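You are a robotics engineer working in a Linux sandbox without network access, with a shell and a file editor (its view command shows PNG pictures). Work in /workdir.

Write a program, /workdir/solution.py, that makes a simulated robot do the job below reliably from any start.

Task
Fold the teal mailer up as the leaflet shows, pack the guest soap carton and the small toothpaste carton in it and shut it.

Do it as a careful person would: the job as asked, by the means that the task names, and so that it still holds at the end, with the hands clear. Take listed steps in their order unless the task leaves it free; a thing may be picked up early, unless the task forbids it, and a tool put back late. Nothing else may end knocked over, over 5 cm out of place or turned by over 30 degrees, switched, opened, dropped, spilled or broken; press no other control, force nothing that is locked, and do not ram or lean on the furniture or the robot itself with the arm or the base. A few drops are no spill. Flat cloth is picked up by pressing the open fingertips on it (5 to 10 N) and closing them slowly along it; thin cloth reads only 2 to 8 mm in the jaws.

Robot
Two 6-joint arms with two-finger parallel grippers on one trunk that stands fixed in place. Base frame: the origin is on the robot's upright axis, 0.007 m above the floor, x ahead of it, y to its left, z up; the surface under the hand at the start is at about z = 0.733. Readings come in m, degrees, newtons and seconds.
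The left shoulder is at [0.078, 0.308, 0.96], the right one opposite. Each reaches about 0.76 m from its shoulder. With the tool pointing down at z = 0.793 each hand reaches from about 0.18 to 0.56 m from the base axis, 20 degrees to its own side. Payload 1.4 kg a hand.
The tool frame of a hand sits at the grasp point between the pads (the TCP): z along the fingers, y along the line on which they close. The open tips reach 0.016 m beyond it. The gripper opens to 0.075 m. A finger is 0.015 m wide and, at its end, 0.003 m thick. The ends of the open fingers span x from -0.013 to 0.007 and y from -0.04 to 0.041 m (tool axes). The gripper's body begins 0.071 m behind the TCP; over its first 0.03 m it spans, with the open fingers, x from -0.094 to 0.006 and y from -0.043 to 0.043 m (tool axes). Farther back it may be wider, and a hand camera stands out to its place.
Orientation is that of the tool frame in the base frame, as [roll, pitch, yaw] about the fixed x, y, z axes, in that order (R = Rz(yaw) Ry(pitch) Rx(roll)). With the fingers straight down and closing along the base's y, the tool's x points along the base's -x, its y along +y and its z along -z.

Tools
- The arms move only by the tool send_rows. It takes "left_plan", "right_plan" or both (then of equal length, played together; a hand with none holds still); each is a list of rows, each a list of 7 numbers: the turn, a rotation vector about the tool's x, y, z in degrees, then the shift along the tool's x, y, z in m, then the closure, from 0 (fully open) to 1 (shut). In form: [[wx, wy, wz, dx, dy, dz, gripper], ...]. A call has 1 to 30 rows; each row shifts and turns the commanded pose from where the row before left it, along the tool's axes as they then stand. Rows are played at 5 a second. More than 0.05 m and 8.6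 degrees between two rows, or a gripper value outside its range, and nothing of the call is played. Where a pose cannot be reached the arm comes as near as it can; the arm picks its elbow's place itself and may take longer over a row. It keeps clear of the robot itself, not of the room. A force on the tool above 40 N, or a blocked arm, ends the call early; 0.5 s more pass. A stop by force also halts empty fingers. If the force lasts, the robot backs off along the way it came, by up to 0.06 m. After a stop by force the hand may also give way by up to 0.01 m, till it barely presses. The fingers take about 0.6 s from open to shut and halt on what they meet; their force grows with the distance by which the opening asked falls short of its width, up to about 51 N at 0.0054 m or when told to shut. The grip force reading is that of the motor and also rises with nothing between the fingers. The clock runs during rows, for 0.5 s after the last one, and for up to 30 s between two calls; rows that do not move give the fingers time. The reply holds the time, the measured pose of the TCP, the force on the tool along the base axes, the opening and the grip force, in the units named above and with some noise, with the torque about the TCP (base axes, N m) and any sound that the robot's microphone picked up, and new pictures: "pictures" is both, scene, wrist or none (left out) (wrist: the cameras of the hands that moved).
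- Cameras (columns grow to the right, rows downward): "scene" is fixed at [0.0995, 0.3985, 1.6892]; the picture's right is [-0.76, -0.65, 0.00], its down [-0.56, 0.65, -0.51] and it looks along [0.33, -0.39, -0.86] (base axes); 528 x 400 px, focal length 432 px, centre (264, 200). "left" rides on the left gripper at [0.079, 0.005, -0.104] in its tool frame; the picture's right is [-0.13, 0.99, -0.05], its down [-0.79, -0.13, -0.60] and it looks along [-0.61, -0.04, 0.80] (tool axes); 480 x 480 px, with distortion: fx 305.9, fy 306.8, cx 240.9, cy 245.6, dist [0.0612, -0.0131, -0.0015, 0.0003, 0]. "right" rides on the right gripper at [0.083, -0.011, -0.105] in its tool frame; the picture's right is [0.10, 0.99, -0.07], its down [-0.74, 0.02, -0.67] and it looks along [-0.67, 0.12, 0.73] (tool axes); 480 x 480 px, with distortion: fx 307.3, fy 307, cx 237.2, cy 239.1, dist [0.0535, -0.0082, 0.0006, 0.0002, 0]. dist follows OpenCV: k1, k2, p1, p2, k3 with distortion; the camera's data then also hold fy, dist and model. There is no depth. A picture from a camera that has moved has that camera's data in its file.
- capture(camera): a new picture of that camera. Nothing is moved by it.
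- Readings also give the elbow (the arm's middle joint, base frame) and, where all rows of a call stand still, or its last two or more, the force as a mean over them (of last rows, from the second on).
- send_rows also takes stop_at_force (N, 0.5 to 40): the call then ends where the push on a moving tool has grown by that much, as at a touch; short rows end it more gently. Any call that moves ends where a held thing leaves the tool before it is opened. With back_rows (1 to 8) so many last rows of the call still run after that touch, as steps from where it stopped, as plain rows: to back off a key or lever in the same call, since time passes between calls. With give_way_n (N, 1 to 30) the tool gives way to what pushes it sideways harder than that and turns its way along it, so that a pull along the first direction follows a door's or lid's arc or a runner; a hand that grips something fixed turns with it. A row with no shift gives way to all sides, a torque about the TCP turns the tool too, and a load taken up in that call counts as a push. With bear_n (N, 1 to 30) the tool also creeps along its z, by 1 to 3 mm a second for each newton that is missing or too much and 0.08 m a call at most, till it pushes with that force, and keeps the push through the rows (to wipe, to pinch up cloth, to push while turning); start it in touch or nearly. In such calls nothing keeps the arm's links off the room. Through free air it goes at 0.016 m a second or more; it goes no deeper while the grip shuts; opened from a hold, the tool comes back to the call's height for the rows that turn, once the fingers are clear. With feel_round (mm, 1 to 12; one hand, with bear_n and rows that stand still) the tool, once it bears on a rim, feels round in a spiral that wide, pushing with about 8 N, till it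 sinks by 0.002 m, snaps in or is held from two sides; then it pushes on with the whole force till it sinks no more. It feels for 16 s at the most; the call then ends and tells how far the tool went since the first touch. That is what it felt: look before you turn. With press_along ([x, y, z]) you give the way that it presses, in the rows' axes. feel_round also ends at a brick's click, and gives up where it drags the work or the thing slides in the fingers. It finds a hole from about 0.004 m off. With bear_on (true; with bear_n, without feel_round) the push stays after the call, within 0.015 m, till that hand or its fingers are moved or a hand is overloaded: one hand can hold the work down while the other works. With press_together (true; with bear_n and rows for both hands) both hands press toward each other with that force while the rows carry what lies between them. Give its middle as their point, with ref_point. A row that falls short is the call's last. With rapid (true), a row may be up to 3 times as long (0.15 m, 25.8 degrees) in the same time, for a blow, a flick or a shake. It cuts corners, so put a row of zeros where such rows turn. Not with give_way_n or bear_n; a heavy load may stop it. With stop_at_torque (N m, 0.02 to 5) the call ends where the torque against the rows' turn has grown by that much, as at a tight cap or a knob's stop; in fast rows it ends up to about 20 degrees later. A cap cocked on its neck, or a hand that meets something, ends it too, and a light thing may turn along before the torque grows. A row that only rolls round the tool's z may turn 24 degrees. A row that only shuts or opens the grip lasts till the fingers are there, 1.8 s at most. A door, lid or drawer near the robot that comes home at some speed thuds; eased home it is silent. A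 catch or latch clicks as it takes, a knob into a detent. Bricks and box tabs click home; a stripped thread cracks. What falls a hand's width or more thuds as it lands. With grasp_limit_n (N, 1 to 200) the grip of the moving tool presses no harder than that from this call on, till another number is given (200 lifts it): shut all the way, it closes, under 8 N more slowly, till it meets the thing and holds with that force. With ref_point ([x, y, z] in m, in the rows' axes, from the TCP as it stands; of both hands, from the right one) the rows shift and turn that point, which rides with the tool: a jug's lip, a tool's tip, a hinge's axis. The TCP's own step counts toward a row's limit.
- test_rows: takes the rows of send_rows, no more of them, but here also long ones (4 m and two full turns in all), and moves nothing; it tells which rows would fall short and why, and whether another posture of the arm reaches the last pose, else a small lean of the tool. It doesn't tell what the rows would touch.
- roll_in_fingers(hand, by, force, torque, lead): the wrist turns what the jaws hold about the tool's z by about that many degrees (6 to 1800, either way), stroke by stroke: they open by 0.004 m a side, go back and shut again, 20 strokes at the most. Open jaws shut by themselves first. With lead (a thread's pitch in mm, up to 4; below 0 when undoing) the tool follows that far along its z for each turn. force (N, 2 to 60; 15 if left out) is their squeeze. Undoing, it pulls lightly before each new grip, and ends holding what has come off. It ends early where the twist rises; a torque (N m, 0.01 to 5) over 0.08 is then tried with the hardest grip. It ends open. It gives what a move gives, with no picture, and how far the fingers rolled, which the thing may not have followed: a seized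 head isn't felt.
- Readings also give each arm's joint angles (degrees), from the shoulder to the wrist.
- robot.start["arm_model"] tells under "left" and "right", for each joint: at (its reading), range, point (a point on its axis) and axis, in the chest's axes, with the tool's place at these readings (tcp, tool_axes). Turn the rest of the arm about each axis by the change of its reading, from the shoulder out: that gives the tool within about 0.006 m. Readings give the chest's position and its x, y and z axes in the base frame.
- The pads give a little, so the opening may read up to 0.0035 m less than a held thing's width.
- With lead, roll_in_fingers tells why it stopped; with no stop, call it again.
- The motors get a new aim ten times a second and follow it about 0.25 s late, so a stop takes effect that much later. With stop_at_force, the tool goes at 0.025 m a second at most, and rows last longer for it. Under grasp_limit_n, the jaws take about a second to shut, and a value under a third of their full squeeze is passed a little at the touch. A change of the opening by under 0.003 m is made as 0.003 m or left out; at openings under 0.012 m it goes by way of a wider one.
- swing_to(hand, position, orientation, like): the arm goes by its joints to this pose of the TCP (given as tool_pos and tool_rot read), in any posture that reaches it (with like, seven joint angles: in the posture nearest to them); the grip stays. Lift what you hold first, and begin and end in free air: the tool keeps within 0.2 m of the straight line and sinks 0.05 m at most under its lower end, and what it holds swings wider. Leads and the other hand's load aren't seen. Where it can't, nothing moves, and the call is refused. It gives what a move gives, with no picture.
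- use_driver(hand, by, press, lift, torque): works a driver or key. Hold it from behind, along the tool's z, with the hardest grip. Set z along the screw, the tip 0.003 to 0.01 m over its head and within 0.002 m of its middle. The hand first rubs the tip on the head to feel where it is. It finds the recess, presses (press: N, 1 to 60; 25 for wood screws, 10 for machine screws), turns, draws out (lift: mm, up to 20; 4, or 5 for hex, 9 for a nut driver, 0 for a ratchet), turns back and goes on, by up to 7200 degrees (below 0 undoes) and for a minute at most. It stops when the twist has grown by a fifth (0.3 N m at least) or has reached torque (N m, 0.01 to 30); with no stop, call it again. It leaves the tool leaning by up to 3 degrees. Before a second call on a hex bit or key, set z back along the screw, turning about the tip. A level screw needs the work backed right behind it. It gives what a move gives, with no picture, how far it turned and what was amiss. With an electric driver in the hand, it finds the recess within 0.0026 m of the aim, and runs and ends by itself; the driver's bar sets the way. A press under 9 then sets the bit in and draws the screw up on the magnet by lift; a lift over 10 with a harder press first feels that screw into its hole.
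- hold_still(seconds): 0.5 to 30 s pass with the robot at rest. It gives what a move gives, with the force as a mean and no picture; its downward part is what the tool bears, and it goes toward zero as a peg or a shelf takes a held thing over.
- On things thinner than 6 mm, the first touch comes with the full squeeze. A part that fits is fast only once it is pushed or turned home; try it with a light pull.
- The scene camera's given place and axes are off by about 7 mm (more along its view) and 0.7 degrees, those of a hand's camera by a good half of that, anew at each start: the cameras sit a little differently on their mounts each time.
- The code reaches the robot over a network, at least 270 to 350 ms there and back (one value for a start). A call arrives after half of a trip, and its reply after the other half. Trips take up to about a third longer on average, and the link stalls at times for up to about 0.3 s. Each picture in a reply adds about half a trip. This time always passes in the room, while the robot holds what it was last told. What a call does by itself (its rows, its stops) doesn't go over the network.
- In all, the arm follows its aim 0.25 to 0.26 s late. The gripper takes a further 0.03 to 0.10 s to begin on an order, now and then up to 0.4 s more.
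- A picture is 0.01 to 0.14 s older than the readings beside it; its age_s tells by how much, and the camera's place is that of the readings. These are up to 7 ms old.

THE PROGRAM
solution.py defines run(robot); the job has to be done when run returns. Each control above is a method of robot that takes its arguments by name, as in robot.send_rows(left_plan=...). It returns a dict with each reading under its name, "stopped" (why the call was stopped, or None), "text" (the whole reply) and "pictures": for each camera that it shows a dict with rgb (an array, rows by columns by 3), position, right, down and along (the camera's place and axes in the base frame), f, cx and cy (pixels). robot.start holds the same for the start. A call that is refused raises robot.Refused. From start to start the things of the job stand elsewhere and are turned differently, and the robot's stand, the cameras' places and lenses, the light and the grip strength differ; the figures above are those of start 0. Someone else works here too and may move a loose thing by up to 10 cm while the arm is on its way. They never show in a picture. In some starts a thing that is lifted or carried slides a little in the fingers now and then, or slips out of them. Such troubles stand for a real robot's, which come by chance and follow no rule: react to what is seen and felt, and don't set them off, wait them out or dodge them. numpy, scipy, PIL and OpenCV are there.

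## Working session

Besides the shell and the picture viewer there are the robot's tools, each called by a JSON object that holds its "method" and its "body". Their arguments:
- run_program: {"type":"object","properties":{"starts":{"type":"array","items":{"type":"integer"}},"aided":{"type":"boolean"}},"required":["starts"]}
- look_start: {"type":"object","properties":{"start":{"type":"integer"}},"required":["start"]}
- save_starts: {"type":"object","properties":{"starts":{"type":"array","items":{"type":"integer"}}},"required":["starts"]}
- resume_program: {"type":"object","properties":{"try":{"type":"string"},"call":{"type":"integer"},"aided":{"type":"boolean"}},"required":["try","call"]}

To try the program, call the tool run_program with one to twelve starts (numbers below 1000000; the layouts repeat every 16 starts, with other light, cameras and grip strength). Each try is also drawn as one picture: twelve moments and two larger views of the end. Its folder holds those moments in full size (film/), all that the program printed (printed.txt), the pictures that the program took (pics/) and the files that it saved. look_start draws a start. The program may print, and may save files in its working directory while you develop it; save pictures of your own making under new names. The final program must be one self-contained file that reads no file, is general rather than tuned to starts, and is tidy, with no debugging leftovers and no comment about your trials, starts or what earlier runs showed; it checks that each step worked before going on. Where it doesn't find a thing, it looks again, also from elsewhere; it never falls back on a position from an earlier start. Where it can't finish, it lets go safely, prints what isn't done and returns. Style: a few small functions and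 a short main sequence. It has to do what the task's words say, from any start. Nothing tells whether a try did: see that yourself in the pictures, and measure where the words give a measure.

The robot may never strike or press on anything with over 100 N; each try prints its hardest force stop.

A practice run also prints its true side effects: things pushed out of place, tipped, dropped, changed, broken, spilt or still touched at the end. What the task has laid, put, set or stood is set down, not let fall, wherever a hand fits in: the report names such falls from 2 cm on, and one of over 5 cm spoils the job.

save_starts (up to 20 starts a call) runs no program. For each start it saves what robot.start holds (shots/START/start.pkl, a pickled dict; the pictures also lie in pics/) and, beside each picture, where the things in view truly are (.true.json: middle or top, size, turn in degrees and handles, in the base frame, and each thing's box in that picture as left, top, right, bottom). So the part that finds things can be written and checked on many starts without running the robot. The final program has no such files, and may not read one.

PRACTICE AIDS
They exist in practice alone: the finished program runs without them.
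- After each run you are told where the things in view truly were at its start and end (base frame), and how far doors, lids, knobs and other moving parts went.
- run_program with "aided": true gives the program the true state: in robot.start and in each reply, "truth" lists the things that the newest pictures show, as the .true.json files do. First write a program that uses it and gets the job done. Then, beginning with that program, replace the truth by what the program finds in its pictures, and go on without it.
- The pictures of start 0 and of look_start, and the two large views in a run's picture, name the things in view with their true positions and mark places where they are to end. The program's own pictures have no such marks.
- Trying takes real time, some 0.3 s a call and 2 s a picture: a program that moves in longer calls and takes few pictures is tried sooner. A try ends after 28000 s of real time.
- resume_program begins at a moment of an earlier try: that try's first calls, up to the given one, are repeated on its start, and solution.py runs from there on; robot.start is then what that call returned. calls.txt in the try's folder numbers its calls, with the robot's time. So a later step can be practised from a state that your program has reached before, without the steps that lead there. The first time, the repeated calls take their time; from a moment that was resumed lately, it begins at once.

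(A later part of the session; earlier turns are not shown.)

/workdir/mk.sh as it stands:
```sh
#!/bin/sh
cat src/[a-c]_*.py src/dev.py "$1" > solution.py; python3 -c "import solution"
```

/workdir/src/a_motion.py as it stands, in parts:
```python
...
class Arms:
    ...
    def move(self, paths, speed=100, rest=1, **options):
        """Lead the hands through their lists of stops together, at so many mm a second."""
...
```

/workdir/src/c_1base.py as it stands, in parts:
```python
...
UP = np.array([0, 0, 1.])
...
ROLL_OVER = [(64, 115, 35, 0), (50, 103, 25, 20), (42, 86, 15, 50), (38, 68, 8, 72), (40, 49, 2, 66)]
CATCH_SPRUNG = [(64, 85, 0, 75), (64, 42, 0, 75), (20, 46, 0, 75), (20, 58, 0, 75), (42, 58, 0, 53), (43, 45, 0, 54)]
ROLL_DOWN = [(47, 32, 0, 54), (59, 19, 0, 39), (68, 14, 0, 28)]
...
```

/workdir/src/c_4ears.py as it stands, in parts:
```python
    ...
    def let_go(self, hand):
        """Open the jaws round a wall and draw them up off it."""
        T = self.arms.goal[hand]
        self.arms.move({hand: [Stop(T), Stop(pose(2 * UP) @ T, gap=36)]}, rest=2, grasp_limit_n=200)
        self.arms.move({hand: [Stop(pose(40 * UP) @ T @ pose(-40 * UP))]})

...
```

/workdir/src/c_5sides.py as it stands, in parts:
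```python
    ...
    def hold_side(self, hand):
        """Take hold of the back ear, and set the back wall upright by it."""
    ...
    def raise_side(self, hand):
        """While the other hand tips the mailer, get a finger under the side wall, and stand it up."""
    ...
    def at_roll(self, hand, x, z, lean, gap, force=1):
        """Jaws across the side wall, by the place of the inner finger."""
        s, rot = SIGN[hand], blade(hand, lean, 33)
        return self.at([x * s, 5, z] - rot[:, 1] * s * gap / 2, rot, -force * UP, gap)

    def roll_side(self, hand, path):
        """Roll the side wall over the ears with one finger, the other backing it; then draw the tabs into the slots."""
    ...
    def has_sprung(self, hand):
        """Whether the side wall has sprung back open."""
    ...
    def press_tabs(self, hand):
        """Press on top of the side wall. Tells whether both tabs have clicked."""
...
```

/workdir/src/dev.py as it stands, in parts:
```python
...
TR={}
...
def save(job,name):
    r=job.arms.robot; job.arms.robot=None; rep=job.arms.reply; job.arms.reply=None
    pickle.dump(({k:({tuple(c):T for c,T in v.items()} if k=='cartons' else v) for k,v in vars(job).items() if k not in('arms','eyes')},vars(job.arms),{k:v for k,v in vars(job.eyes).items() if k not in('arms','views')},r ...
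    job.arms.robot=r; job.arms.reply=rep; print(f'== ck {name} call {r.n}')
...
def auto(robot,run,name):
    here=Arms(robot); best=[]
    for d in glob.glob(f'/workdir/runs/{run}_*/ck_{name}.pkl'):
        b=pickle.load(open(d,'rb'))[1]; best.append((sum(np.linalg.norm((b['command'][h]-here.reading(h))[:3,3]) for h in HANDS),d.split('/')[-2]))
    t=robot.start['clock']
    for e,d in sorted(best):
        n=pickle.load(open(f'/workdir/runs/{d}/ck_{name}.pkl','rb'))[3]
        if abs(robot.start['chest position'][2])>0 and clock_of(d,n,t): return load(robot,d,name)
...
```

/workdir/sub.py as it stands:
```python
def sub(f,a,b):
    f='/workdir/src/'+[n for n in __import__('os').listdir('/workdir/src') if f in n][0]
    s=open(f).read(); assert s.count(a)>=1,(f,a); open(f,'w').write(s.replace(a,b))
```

```bash
cd /workdir
sed -n '/ck 4/,$p' runs/064_start5/log.txt | cut -c1-150 | head -12; grep -E "^(219|22[0-4]) " runs/064_start5/trace.txt; for s in 1 2 4 6 7; do grep -m3 "hold_side.*=" runs/064_start$s/trace.txt | tr '\n' '|'; sed -n '/ck 4/,/ck 5/p' runs/064_start$s/log.txt | grep -o "back=[0-9/]*" | tail -1; done
python3 - <<'E'
from sub import sub
sub('5sides',"""        arms.move({hand: [self.at_roll(hand, 88, 17, 0, 0)]}, speed=15, rest=7)
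        arms.move({hand: [self.at_roll(hand, 88, 17, 0, 0, 8)]})
        arms.move({hand: [self.at_roll(hand, 89, 4, 0, 0, 12)]}, speed=15, rest=8, grasp_limit_n=6)
""","""        for spot in SEAT_TABS:
            arms.move({hand: [self.at_roll(hand, *spot)]}, speed=10, rest=3)
""")
sub('5sides',"gap, force=1):","gap, down=1, out=0):")
sub('5sides',"rot, -force * UP, gap)\n\n    def roll","rot, [out * s, 0, -down], gap)\n\n    def roll")
sub('1base',"(59, 19, 0, 39), (68, 14, 0, 28)]\n","""(59, 22, 0, 39), (68, 20, 0, 28)]
SEAT_TABS = [(82, 20, 0, 12.5), (86, 18, 0, 12.5, 2, 2), (87, 12, 0, 12.5, 5, 3), (87, 7, 0, 12.5, 6, 4), (84, 7, 0, 12.5)]
""")
sub('dev',"if abs(x-TR.get(k,0))>1.4}","if abs(x-TR.get(k,0))>(.7 if k[:3] in('top','out') else 1.4)}")
E
cat > e26.py <<'E'
def main(robot):
    job=auto(robot,'064','5'); hand='right'
    job.hold_side('left'); job.let_go(hand); job.raise_side(hand); save(job,'up')
    job.roll_side(hand,ROLL_OVER+ROLL_DOWN); save(job,'rolled')
    if not job.has_sprung(hand): job.press_tabs(hand)
E
./mk.sh e26.py
```

```text
== ck 4 call 147
[149] look l63/65 [421  -2 -90] err[-6  6 -1] 
[152] look r210/225 [423  -3 -91] err[-4  6 -1] front=91/91
[167] look l33/35 r123/140 [423  -2 -90] err[-5  7 -1] back=66/66 bearR=80/85
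[181] look l33/33 r147/169 [422  -2 -90] err[-5  7 -1] fearR=92/94 bearR=80/85
[186] look r101/114 [421  -2 -90] err[-6  7 -1] front=90/85 fearR=95/94 bearR=80/85
[189] look l100/111 [418  -2 -90] err[-4  6 -1] bearR=80/85
[204] look l113/130 r49/68 [419  -7 -94] err[-9  9 -1] bearR=81/85 bearL=72/74
[218] look l124/140 r51/69 [420  -9 -94] err[-8  6 -1] bearR=81/85 fearL=91/94
== ck 5 call 218
[222] look l116/125 r43/66 [422 -10 -94] err[-6  5 -1] bearR=81/85
[229] look r129/154 [421  -8 -94] err[-6  7 -1] front=91/86 back=81/80 bearL=74/90
219 hold_side l-89,-4,98 F-0,-1,1 w51
220 hold_side l-89,-4,97 F-0,-1,1 w51
223 hold_side l-93,33,36 F0,0,-1 w2 back=56 bearL=90 wingL=0 yaw=-94
224 hold_side l-90,16,24 F1,2,-11 w2 back=80
213 hold_side l-91,35,39 F0,0,-1 w2 back=60|214 hold_side l-89,17,24 F0,1,-11 w2 back=88|back=62/63
221 hold_side l-91,33,36 F0,0,-1 w2 back=62|222 hold_side l-91,17,22 F-0,-1,-9 w2 back=87|back=68/66
238 hold_side l-92,35,36 F-0,-0,1 w2 back=58 bearL=90 wingL=1|239 hold_side l-90,18,22 F-0,-1,-9 w2 back=87|271 hold_side r91,19,24 F0,0,1 w9 X=412 wingR=-2|back=63/62
234 hold_side l-92,36,39 F0,0,-2 w2 back=59 bearL=91|235 hold_side l-90,18,24 F0,1,-11 w2 back=87|back=63/63
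210 hold_side l-92,28,34 F-0,0,1 w2 back=61 bearL=90|211 hold_side l-90,15,20 F-0,0,-10 w2 back=83|243 hold_side r89,19,28 F-0,1,-2 w9 wingR=-2|back=70/68
```

{"method": "resume_program", "body": {"try": "064_start1", "call": 208, "aided": true}}

```text
start 1: the program ran to its end; ended at 485 s after 41 calls; force stops 0; side effects: gift box left back ear is still touched; gift box lid is still touched; picture: runs/067_start1/film.png
truly, at the start (base frame, m): teal mailer middle [0.503, 0.091, 0.741], turned -8.0 degrees; guest soap carton middle [0.384, 0.393, 0.75], turned 153.0 degrees; teal mailer inside top [0.504, 0.095, 0.743], turned -8.0 degrees; small toothpaste carton middle [0.527, -0.141, 0.751], turned 20.0 degrees; teal mailer left lid wing middle [0.425, 0.28, 0.741], turned to 0.0 degrees (shut 90.0, open 0.0); teal mailer tuck flap middle [0.541, 0.346, 0.741], turned to -0.0 degrees (shut 90.0, open 0.0); teal mailer left back ear middle [0.402, 0.194, 0.741], turned to 0.0 degrees (shut 90.0, open 0.0); teal mailer lid middle [0.529, 0.264, 0.741], turned to -0.0 degrees (shut 90.0, open 0.0)
truly, at the end (base frame, m): teal mailer middle [0.428, 0.005, 0.742], turned -92.0 degrees; guest soap carton middle [0.471, 0.461, 0.75], turned 180.0 degrees; teal mailer inside top [0.432, 0.005, 0.743], turned -92.0 degrees; small toothpaste carton middle [0.469, -0.401, 0.751], turned 0.0 degrees; teal mailer left back ear middle [0.463, 0.093, 0.772], turned to 91.8 degrees (shut 90.0, open 0.0); teal mailer left front ear middle [0.398, 0.095, 0.773], turned to 93.0 degrees (shut 90.0, open 0.0); teal mailer right wall top middle [0.425, -0.085, 0.806], turned to 69.8 degrees (shut 90.0, open 0.0); teal mailer left outer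 wall middle [0.432, 0.13, 0.742], turned to 0.7 degrees (shut 90.0, open 0.0); teal mailer right lid wing middle [0.486, -0.102, 0.86], turned to 0.3 degrees (shut 90.0, open 0.0); teal mailer right inner wall middle [0.426, -0.08, 0.776], turned to 107.4 degrees (shut 90.0, open 0.0); teal mailer right outer wall middle [0.425, -0.088, 0.773], turned to 89.7 degrees (shut 90.0, open 0.0); teal mailer left wall top middle [0.433, 0.165, 0.742], turned to 0.0 degrees (shut 90.0, open 0.0); teal mailer right back ear middle [0.458, -0.086, 0.772], turned to 89.5 degrees (shut 90.0, open 0.0); teal mailer left lid wing middle [0.493, 0.109, 0.86], turned to -0.0 degrees (shut 90.0, open 0.0); teal mailer back wall middle [0.485, 0.003, 0.773], turned to 88.7 degrees (shut 90.0, open 0.0); teal mailer left inner wall middle [0.434, 0.199, 0.743], turned to 0.0 degrees (shut 90.0, open 0.0)
truly, parts that move: teal mailer left lid wing turns from 90 (shut) to 0 (open) degrees: 0 at the start, 0 to 0 on the way, -0 at the end; teal mailer tuck flap turns from 90 (shut) to 0 (open) degrees: -0 at the start, -0 to -0 on the way, -0 at the end; teal mailer left back ear turns from 90 (shut) to 0 (open) degrees: 0 at the start, 0 to 92.3 on the way, 91.8 at the end; teal mailer lid turns from 90 (shut) to 0 (open) degrees: -0 at the start, -1 to -0 on the way, -1 at the end; teal mailer right front ear turns from 90 (shut) to 0 (open) degrees: 91.8 at the start, 89.4 to 92.7 on the way, 89.5 at the end; teal mailer front wall turns from 90 (shut) to 0 (open) degrees: 91.2 at the start, 87.3 to 91.2 on the way, 87.3 at the end; teal mailer right outer wall turns from 90 (shut) to 0 (open) degrees: 0.3 at the start, 0.3 to 90.4 on the way, 89.7 at the end; teal mailer left wall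 top turns from 90 (shut) to 0 (open) degrees: -0 at the start, -0 to -0 on the way, 0 at the end
```

```bash
cd /workdir && d=$(ls -d runs/* | tail -1); grep -A22 "^233" $d/trace.txt | cut -c1-120; grep -E "rather|click|FAIL|ck" $d/log.txt | cut -c1-80
```

```text
233 roll_side r67,6,32 F1,-1,1 w54 fearR=89 innerR=38 outerR=88 topR=98
234 roll_side r74,7,24 F1,-1,1 w39 innerR=52 outerR=90 topR=99
235 roll_side r76,7,22 F1,-1,1 w28 innerR=60
236 roll_side r83,7,24 F2,-1,1 w11 innerR=108 topR=70
237 roll_side l-91,19,22 F-0,-1,-8 w2 r81,7,23 F1,-0,-1 w11
238 roll_side r85,8,22 F3,0,-3 w11
239 roll_side r86,8,18 F3,1,-7 w12
240 roll_side r87,8,13 F4,0,-7 w12
241 roll_side r82,9,14 F0,1,-4 w11
242 let_go r85,7,12 F-0,1,-3 w36
243 let_go r88,-16,83 F0,0,-1 w36
246 press_tabs r87,-15,73 F-3,1,-2 w0
247 press_tabs r87,-16,69 F-4,1,-18 w0
248 press_tabs r88,-18,67 F-3,-0,-24 w0
249 press_tabs r86,-9,105 F-4,1,-3 w0
[219] look r89/103 [419   3 -90] err[-10   2  -1] front=91/87 back=88/88 bearL=9
== ck up call 227
== ck rolled call 243
[244] rather False [-16719]
[245] look FAILED r0/52 [419   3 -90] err[-9 -2 -1] outerR=90/90 topR=81/70 inne
```

```bash
cd /workdir && wc -l src/*.py
```

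```text
  222 src/a_motion.py
  433 src/b_vision.py
  102 src/c_1base.py
  106 src/c_2cartons.py
  117 src/c_3walls.py
   46 src/c_4ears.py
   98 src/c_5sides.py
  100 src/c_6lid.py
   14 src/c_7main.py
  245 src/dev.py
 1483 total
```

```bash
cd /workdir && cat src/a_motion.py src/c_1base.py
```

```text
"""Fold the teal mailer, pack the soap and the toothpaste, and shut the lid.

Lengths are in mm and angles in degrees. A pose is a 4 x 4 matrix; a hand's pose is that of its fingertips.
The box frame sits in the middle of the mailer's floor: x to its right wall, y to its back wall, z up.
"""
import re
from collections import namedtuple
from itertools import product

import cv2
import numpy as np
from scipy.ndimage import map_coordinates
from scipy.optimize import least_squares
from scipy.spatial.transform import Rotation

HANDS = ('left', 'right')
SIGN = {'left': -1, 'right': 1}


class Trouble(Exception):
    """A step could not be done."""


# ---------------------------------------------------------------- geometry

def unit(v):
    v = np.asarray(v, float)
    return v / np.maximum(np.linalg.norm(v, axis=-1, keepdims=True), 1e-9)


def flat_distance(points, spot):
    return np.linalg.norm((points - spot)[..., :2], axis=-1)


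def cos(a):
    return np.cos(np.radians(a))


def sin(a):
    return np.sin(np.radians(a))


def turn(rotvec):
    return cv2.Rodrigues(np.radians(np.asarray(rotvec, float)))[0]


def rotvec(rot):
    return Rotation.from_matrix(rot).as_rotvec(degrees=True)


def pose(pos=(0, 0, 0), rot=np.eye(3)):
    T = np.eye(4)
    T[:3, :3], T[:3, 3] = rot, pos
    return T


def inverse(T):
    return pose(-T[:3, 3] @ T[:3, :3], T[:3, :3].T)


def apply(T, points):
    return np.asarray(points, float) @ T[:3, :3].T + T[:3, 3]


def about(point, rot):
    return pose(point - rot @ point, rot)


def blend(A, B, t):
    return pose(A[:3, 3] + t * (B - A)[:3, 3], A[:3, :3] @ turn(t * rotvec(A[:3, :3].T @ B[:3, :3])))


def aim(heading, lean=0, roll=0):
    """Fingers down, then leaned to point toward the heading. With no roll the camera looks that way too."""
    return turn([0, 0, heading]) @ turn([0, 180 - lean, 0]) @ turn([0, 0, roll])


def lean_of(T):
    return np.degrees(np.arcsin(-T[2, 0]))


# ---------------------------------------------------------------- arm kinematics

UPPER_ARM, FOREARM, ELBOW_BEND, WRIST_LINK = 264, 252.24, 13.76, 74
WRIST_TO_TIP, TIP_TO_TCP = np.array([45, 0, 182.3]), pose([-1, 0, -16])
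JOINT_FRICTION = np.array([.5, 1.25, .8, .7, .8, .7])
JOINT_STIFFNESS = np.array([80, 80, 80, 10, 10, 10])
FULL_OPEN = 75
CAMERA, BODY_FRONT = (80, 0, -123), 195


def shoulder(hand):
    return np.array([60, -300 * SIGN[hand], 960])


def forward(hand, q):
    slopes = np.array([q[1], q[1] + q[2] - ELBOW_BEND, q[1] + q[2] + q[3]])
    links = np.array([UPPER_ARM, FOREARM, WRIST_LINK])
    out, up = 20 + links @ sin(slopes), links @ cos(slopes)
    rot = turn([0, 0, q[0]]) @ turn([0, slopes[2], 0]) @ turn([q[4], 0, 0]) @ turn([0, 0, q[5]])
    return pose(shoulder(hand) + [out * cos(q[0]), out * sin(q[0]), up] + rot @ WRIST_TO_TIP, rot)


def joints(hand, T):
    """The joint angles for a pose, and about how many degrees are left to the nearest limit."""
    wrist = T[:3, 3] - T[:3, :3] @ WRIST_TO_TIP - shoulder(hand)
    yaw = np.arctan2(wrist[1], wrist[0])
    M = turn([0, 0, -np.degrees(yaw)]) @ T[:3, :3]
    pitch = np.arctan2(M[0, 2], M[2, 2]) % (2 * np.pi)
    out, up = np.hypot(*wrist[:2]) - 20 - WRIST_LINK * np.sin(pitch), wrist[2] - WRIST_LINK * np.cos(pitch)
    span = np.hypot(out, up)
    bend = np.arccos(np.clip((span ** 2 - UPPER_ARM ** 2 - FOREARM ** 2) / (2 * UPPER_ARM * FOREARM), -1, 1))
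    lift = np.arctan2(out, up) - np.arctan2(FOREARM * np.sin(bend), UPPER_ARM + FOREARM * np.cos(bend))
    elbow = bend + np.radians(ELBOW_BEND)
    q = np.degrees([yaw, lift, elbow, pitch - lift - elbow, -np.arcsin(np.clip(M[1, 2], -1, 1)),
                    np.arctan2(M[1, 0], M[1, 1])])
    return q, min((UPPER_ARM + FOREARM - span) / 2, *(np.array([140, 118, 175, 88, 88, 118]) - abs(q)))


def levers(hand, q):
    """How far the tips go for each joint's turn, in m a radian."""
    return np.array([(forward(hand, q + d) - forward(hand, q - d))[:3, 3] for d in np.eye(6)]) / np.radians(2000)


Stop = namedtuple('Stop', 'pose force gap speed', defaults=(np.zeros(3), None, None))


class Arms:
    """Both arms: paths of the fingertips, with the joints' offsets and friction made up for."""

    def __init__(self, robot):
        self.robot, self.reply, self.clicks = robot, robot.start, 0
        self.offset = {h: np.zeros(6) for h in HANDS}
        self.command = {h: self.reading(h) for h in HANDS}
        self.goal = dict(self.command)
        self.gap = {h: FULL_OPEN for h in HANDS}
        self.lead = {h: np.zeros(6) for h in HANDS}
        self.force = {h: np.zeros(3) for h in HANDS}

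    def reading(self, hand):
        rot = Rotation.from_euler('xyz', self.reply[hand + '_tool_rot'], degrees=True).as_matrix()
        return pose(np.array(self.reply[hand + '_tool_pos']) * 1000, rot) @ inverse(TIP_TO_TCP)

    def where(self, hand):
        return forward(hand, joints(hand, self.reading(hand))[0] + self.offset[hand])

    def width(self, hand):
        return self.reply[hand + '_gripper_width'] * 1000

    def now(self, hand):
        return Stop(self.goal[hand], self.force[hand], self.gap[hand])

    def correct(self, hand, offset):
        self.goal[hand] = forward(hand, joints(hand, self.goal[hand])[0] + offset - self.offset[hand])
        self.offset[hand] = offset

    def swing(self, hand, T):
        """Set the command outright to a pose given as the motors read it."""
        tcp = T @ TIP_TO_TCP
        angles = Rotation.from_matrix(tcp[:3, :3]).as_euler('xyz', degrees=True)
        self.reply = self.robot.swing_to(hand=hand, position=(tcp[:3, 3] / 1000).tolist(), orientation=angles.tolist())
        self.begin_at(hand, T)

    def begin_at(self, hand, T):
        self.command[hand], self.lead[hand], self.force[hand] = T, np.zeros(6), np.zeros(3)
        self.goal[hand] = forward(hand, joints(hand, T)[0] + self.offset[hand])

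    def step(self, hand, stop):
        """The TCP's step that takes the hand on to a stop: each joint's command leads by its friction and its load."""
        q, room = joints(hand, stop.pose)
        self.lead[hand] = np.clip(self.lead[hand] + (q - joints(hand, self.goal[hand])[0]) / .1, -1, 1)
        load = np.degrees(levers(hand, q) @ stop.force / JOINT_STIFFNESS) if stop.force.any() else 0
        command = forward(hand, q - self.offset[hand] + self.lead[hand] * JOINT_FRICTION + load)
        step = inverse(self.command[hand] @ TIP_TO_TCP) @ command @ TIP_TO_TCP
        self.goal[hand], self.command[hand], self.force[hand], self.gap[hand] = stop.pose, command, stop.force, stop.gap
        return step

    def send(self, moments, **options):
        """Play the first of some moments, each with a stop for every hand that moves. Returns those left to play."""
        plans, ends = {h + '_plan': [] for h in moments[0]}, []
        for moment in moments[:24]:
            steps = {h: self.step(h, stop) for h, stop in moment.items()}
            n = int(max(max(np.linalg.norm(rotvec(T[:3, :3])) / 8, np.linalg.norm(T[:3, 3]) / 48) for T in steps.values())) + 1
            for hand, T in steps.items():
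                spin, closure = rotvec(T[:3, :3]) / n, 1 - self.gap[hand] / FULL_OPEN
                plans[hand + '_plan'] += [np.r_[spin, T[:3, 3] @ turn(spin * k) / n / 1000, closure].round(7).tolist() for k in range(n)]
            ends.append(len(plans[hand + '_plan']))
        self.reply = self.robot.send_rows(pictures='none', **plans, **options)
        self.clicks += self.reply['text'].count('click')
        stopped = self.reply['stopped'] or ''
        if not stopped and 'short' not in self.reply['text']:
            return moments[24:]
        idle = {hand: self.now(hand) for hand in HANDS}
        for hand in HANDS:
            self.begin_at(hand, self.reading(hand))
        if 'left the tool' not in stopped:
            raise Trouble(f'a move ended early: {stopped}')
        played = np.searchsorted(ends, int(re.search(r'row (\d+)', stopped)[1]))
        return [idle | moment for moment in moments[played:]]

    def move(self, paths, speed=100, rest=1, **options):
        """Lead the hands through their lists of stops together, at so many mm a second."""
        moments = [{h: self.now(h) for h in paths}]
        for i in range(max(map(len, paths.values()))):
            legs = {h: (moments[-1][h], path[min(i, len(path) - 1)]) for h, path in paths.items()}
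            n = max(max(np.linalg.norm((b.pose - a.pose)[:3, 3]) * 5 / (b.speed or speed),
                        np.linalg.norm(rotvec(a.pose[:3, :3].T @ b.pose[:3, :3])) / 4 + np.linalg.norm(b.force - a.force) / 3, 1)
                    for a, b in legs.values())
            for t in np.linspace(0, 1, int(np.ceil(n)) + 1)[1:]:
                moments.append({h: Stop(blend(a.pose, b.pose, t), a.force + t * (b.force - a.force),
                                        a.gap if b.gap is None else a.gap + t * (b.gap - a.gap)) for h, (a, b) in legs.items()})
        moments = moments[1:] + moments[-1:] * rest
        for hand in paths:
            for moment in moments:
                if joints(hand, moment[hand].pose)[1] < 1:
                    raise Trouble(f'the {hand} hand cannot reach {moment[hand].pose[:3, 3].round()} {joints(hand, moment[hand].pose)[0].round()}')
        while moments:
            moments = self.send(moments, **options)


    def squeeze(self, hand, force):
        self.move({hand: [Stop(self.goal[hand], gap=0)]}, rest=6, grasp_limit_n=force)


# ---------------------------------------------------------------- the job

OTHER = {'left': 'right', 'right': 'left'}
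SIDE = {'left': '-', 'right': '+'}
UP = np.array([0, 0, 1.])
BENCH = turn([0, 0, -90])
BLANK_MIDDLE = np.array([0, 50, 0])
TRAY_AHEAD, WALL_LINE = 425, -22
GENTLE_GRIP = 8

# Ways of the jaws at a side wall: x and z of the inner fingertip, the hand's lean and the gap.
ROLL_OVER = [(64, 115, 35, 0), (50, 103, 25, 20), (42, 86, 15, 50), (38, 68, 8, 72), (40, 49, 2, 66)]
CATCH_SPRUNG = [(64, 85, 0, 75), (64, 42, 0, 75), (20, 46, 0, 75), (20, 58, 0, 75), (42, 58, 0, 53), (43, 45, 0, 54)]
ROLL_DOWN = [(47, 32, 0, 54), (59, 22, 0, 39), (68, 20, 0, 28)]
SEAT_TABS = [(82, 20, 0, 12.5), (86, 18, 0, 12.5, 2, 2), (87, 12, 0, 12.5, 5, 3), (87, 7, 0, 12.5, 6, 4), (84, 7, 0, 12.5)]


def blade(hand, lean, tilt=0):
    """Pointing across from the hand's own side, one finger over the other, the camera toward the robot."""
    return turn([tilt, 0, 0]) @ aim(90 + 90 * SIGN[hand], lean, 90 * SIGN[hand])


def fork(hand, lean, tilt=0):
    """Pointing across from the hand's own side, the fingers side by side, the camera under the hand."""
    return turn([tilt, 0, 0]) @ aim(90 + 90 * SIGN[hand], lean)


def arc(radius, angle):
    return radius * np.array([cos(angle), 0, sin(angle)])


class Job:
    def __init__(self, robot):
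        self.arms = Arms(robot)
        self.eyes = Tracker(self.arms)
        self.ahead, self.bare, self.cartons = None, None, {}

    @property
    def frame(self):
        """The box frame, turned by quarters so that x points to the robot's right."""
        return self.eyes.box @ pose(rot=turn([0, 0, -90 * round(self.eyes.x[5] / 90 + 1)]))

    def at(self, point, rot, force=(0, 0, 0), gap=None, speed=None):
        frame = self.frame
        return Stop(frame @ pose(point, rot), frame[:3, :3] @ force, gap, speed)

    def press(self, point, rot, force):
        return [self.at(point + 25 * UP, rot, gap=0), self.at(point - 2 * UP, rot, speed=40), self.at(point, rot, -force * UP)]

    def stand_back(self, *hands, out=390, outward=0, gap=None):
        self.arms.move({h: [Stop(pose([325, -out * SIGN[h], 930], aim(-outward * SIGN[h])), gap=gap)] for h in hands},
                       speed=200, rest=2)

    def see(self, *cameras):
        """Look; where the mailer is not as expected, search for it."""
        if not self.eyes.look(*cameras):
            self.eyes.search(130, 45)
            if not self.eyes.look('scene', *HANDS):
                raise Trouble('the mailer is not to be seen as it should be')

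    def view(self):
        """Look at the mailer from both sides."""
        middle = pose([max(self.eyes.x[0], 380), 0, self.eyes.x[2]], BENCH)
        self.arms.move({h: [Stop(middle @ pose([190 * s, -60, 120], aim(90 + 55 * s, 35)), gap=60)] for h, s in SIGN.items()},
                       speed=150, rest=2)
        self.eyes.loosen(6, 3, 3)
        self.see('scene', *HANDS)

    def survey(self):
        for hand in HANDS:
            self.arms.swing(hand, self.arms.reading(hand))
        self.stand_back(*HANDS)
        self.eyes.search(360, 180)
        self.eyes.look('scene')
        self.ahead = np.clip(apply(self.eyes.box, BLANK_MIDDLE)[0] - 20, 345, 410)
        middle = pose(np.clip(self.eyes.x[:3], [380, -70, 0], [420, 70, 1000]), BENCH)
        for out, ahead, height, heading, lean, roll in (190, -50, 160, 20, 0, 0), (170, 0, 90, 70, 20, 0), (150, -20, 70, 90, 30, 80):
            self.arms.move({h: [Stop(middle @ pose([out * s, ahead, height], aim(90 + heading * s, lean, roll * s)))]
                            for h, s in SIGN.items()}, speed=150, rest=2)
            self.eyes.look(*HANDS)

    def fold(self, hand, name, keys, force, limit=8):
        """Push a panel round its crease, as hard as it takes. A key: the angle, the spot pushed, the hand's turn."""
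        arms, eyes, crease = self.arms, self.eyes, PANELS[name]
        angles, poses = [key[0] for key in keys], [pose(*key[1:]) for key in keys]
        angle = angles[0]
        for _ in range(30):
            target = min(angle + 17, angles[-1])
            index, share = divmod(np.interp(target, angles, range(len(keys))) * .9999, 1)
            tips = blend(poses[int(index)], poses[int(index) + 1], share)
            eyes.expect(name, target, 5)
            panel = eyes.panel(name)
            goal = pose(apply(panel, tips[:3, 3]), (self.frame @ tips)[:3, :3])
            arms.move({hand: [Stop(goal, force * panel[:3, 2])]}, speed=60, rest=0)
            behind = (goal - arms.where(hand))[:3, 3] @ panel[:3, 2]
            angle = target - np.degrees(behind / np.linalg.norm(np.cross(tips[:3, 3] - crease.hinge, crease.axis)))
            force = max(force + .08 * behind, 0)
            if angle > angles[-1] - 5 or force > limit:
                break
        eyes.expect(name, angle, 5)
```

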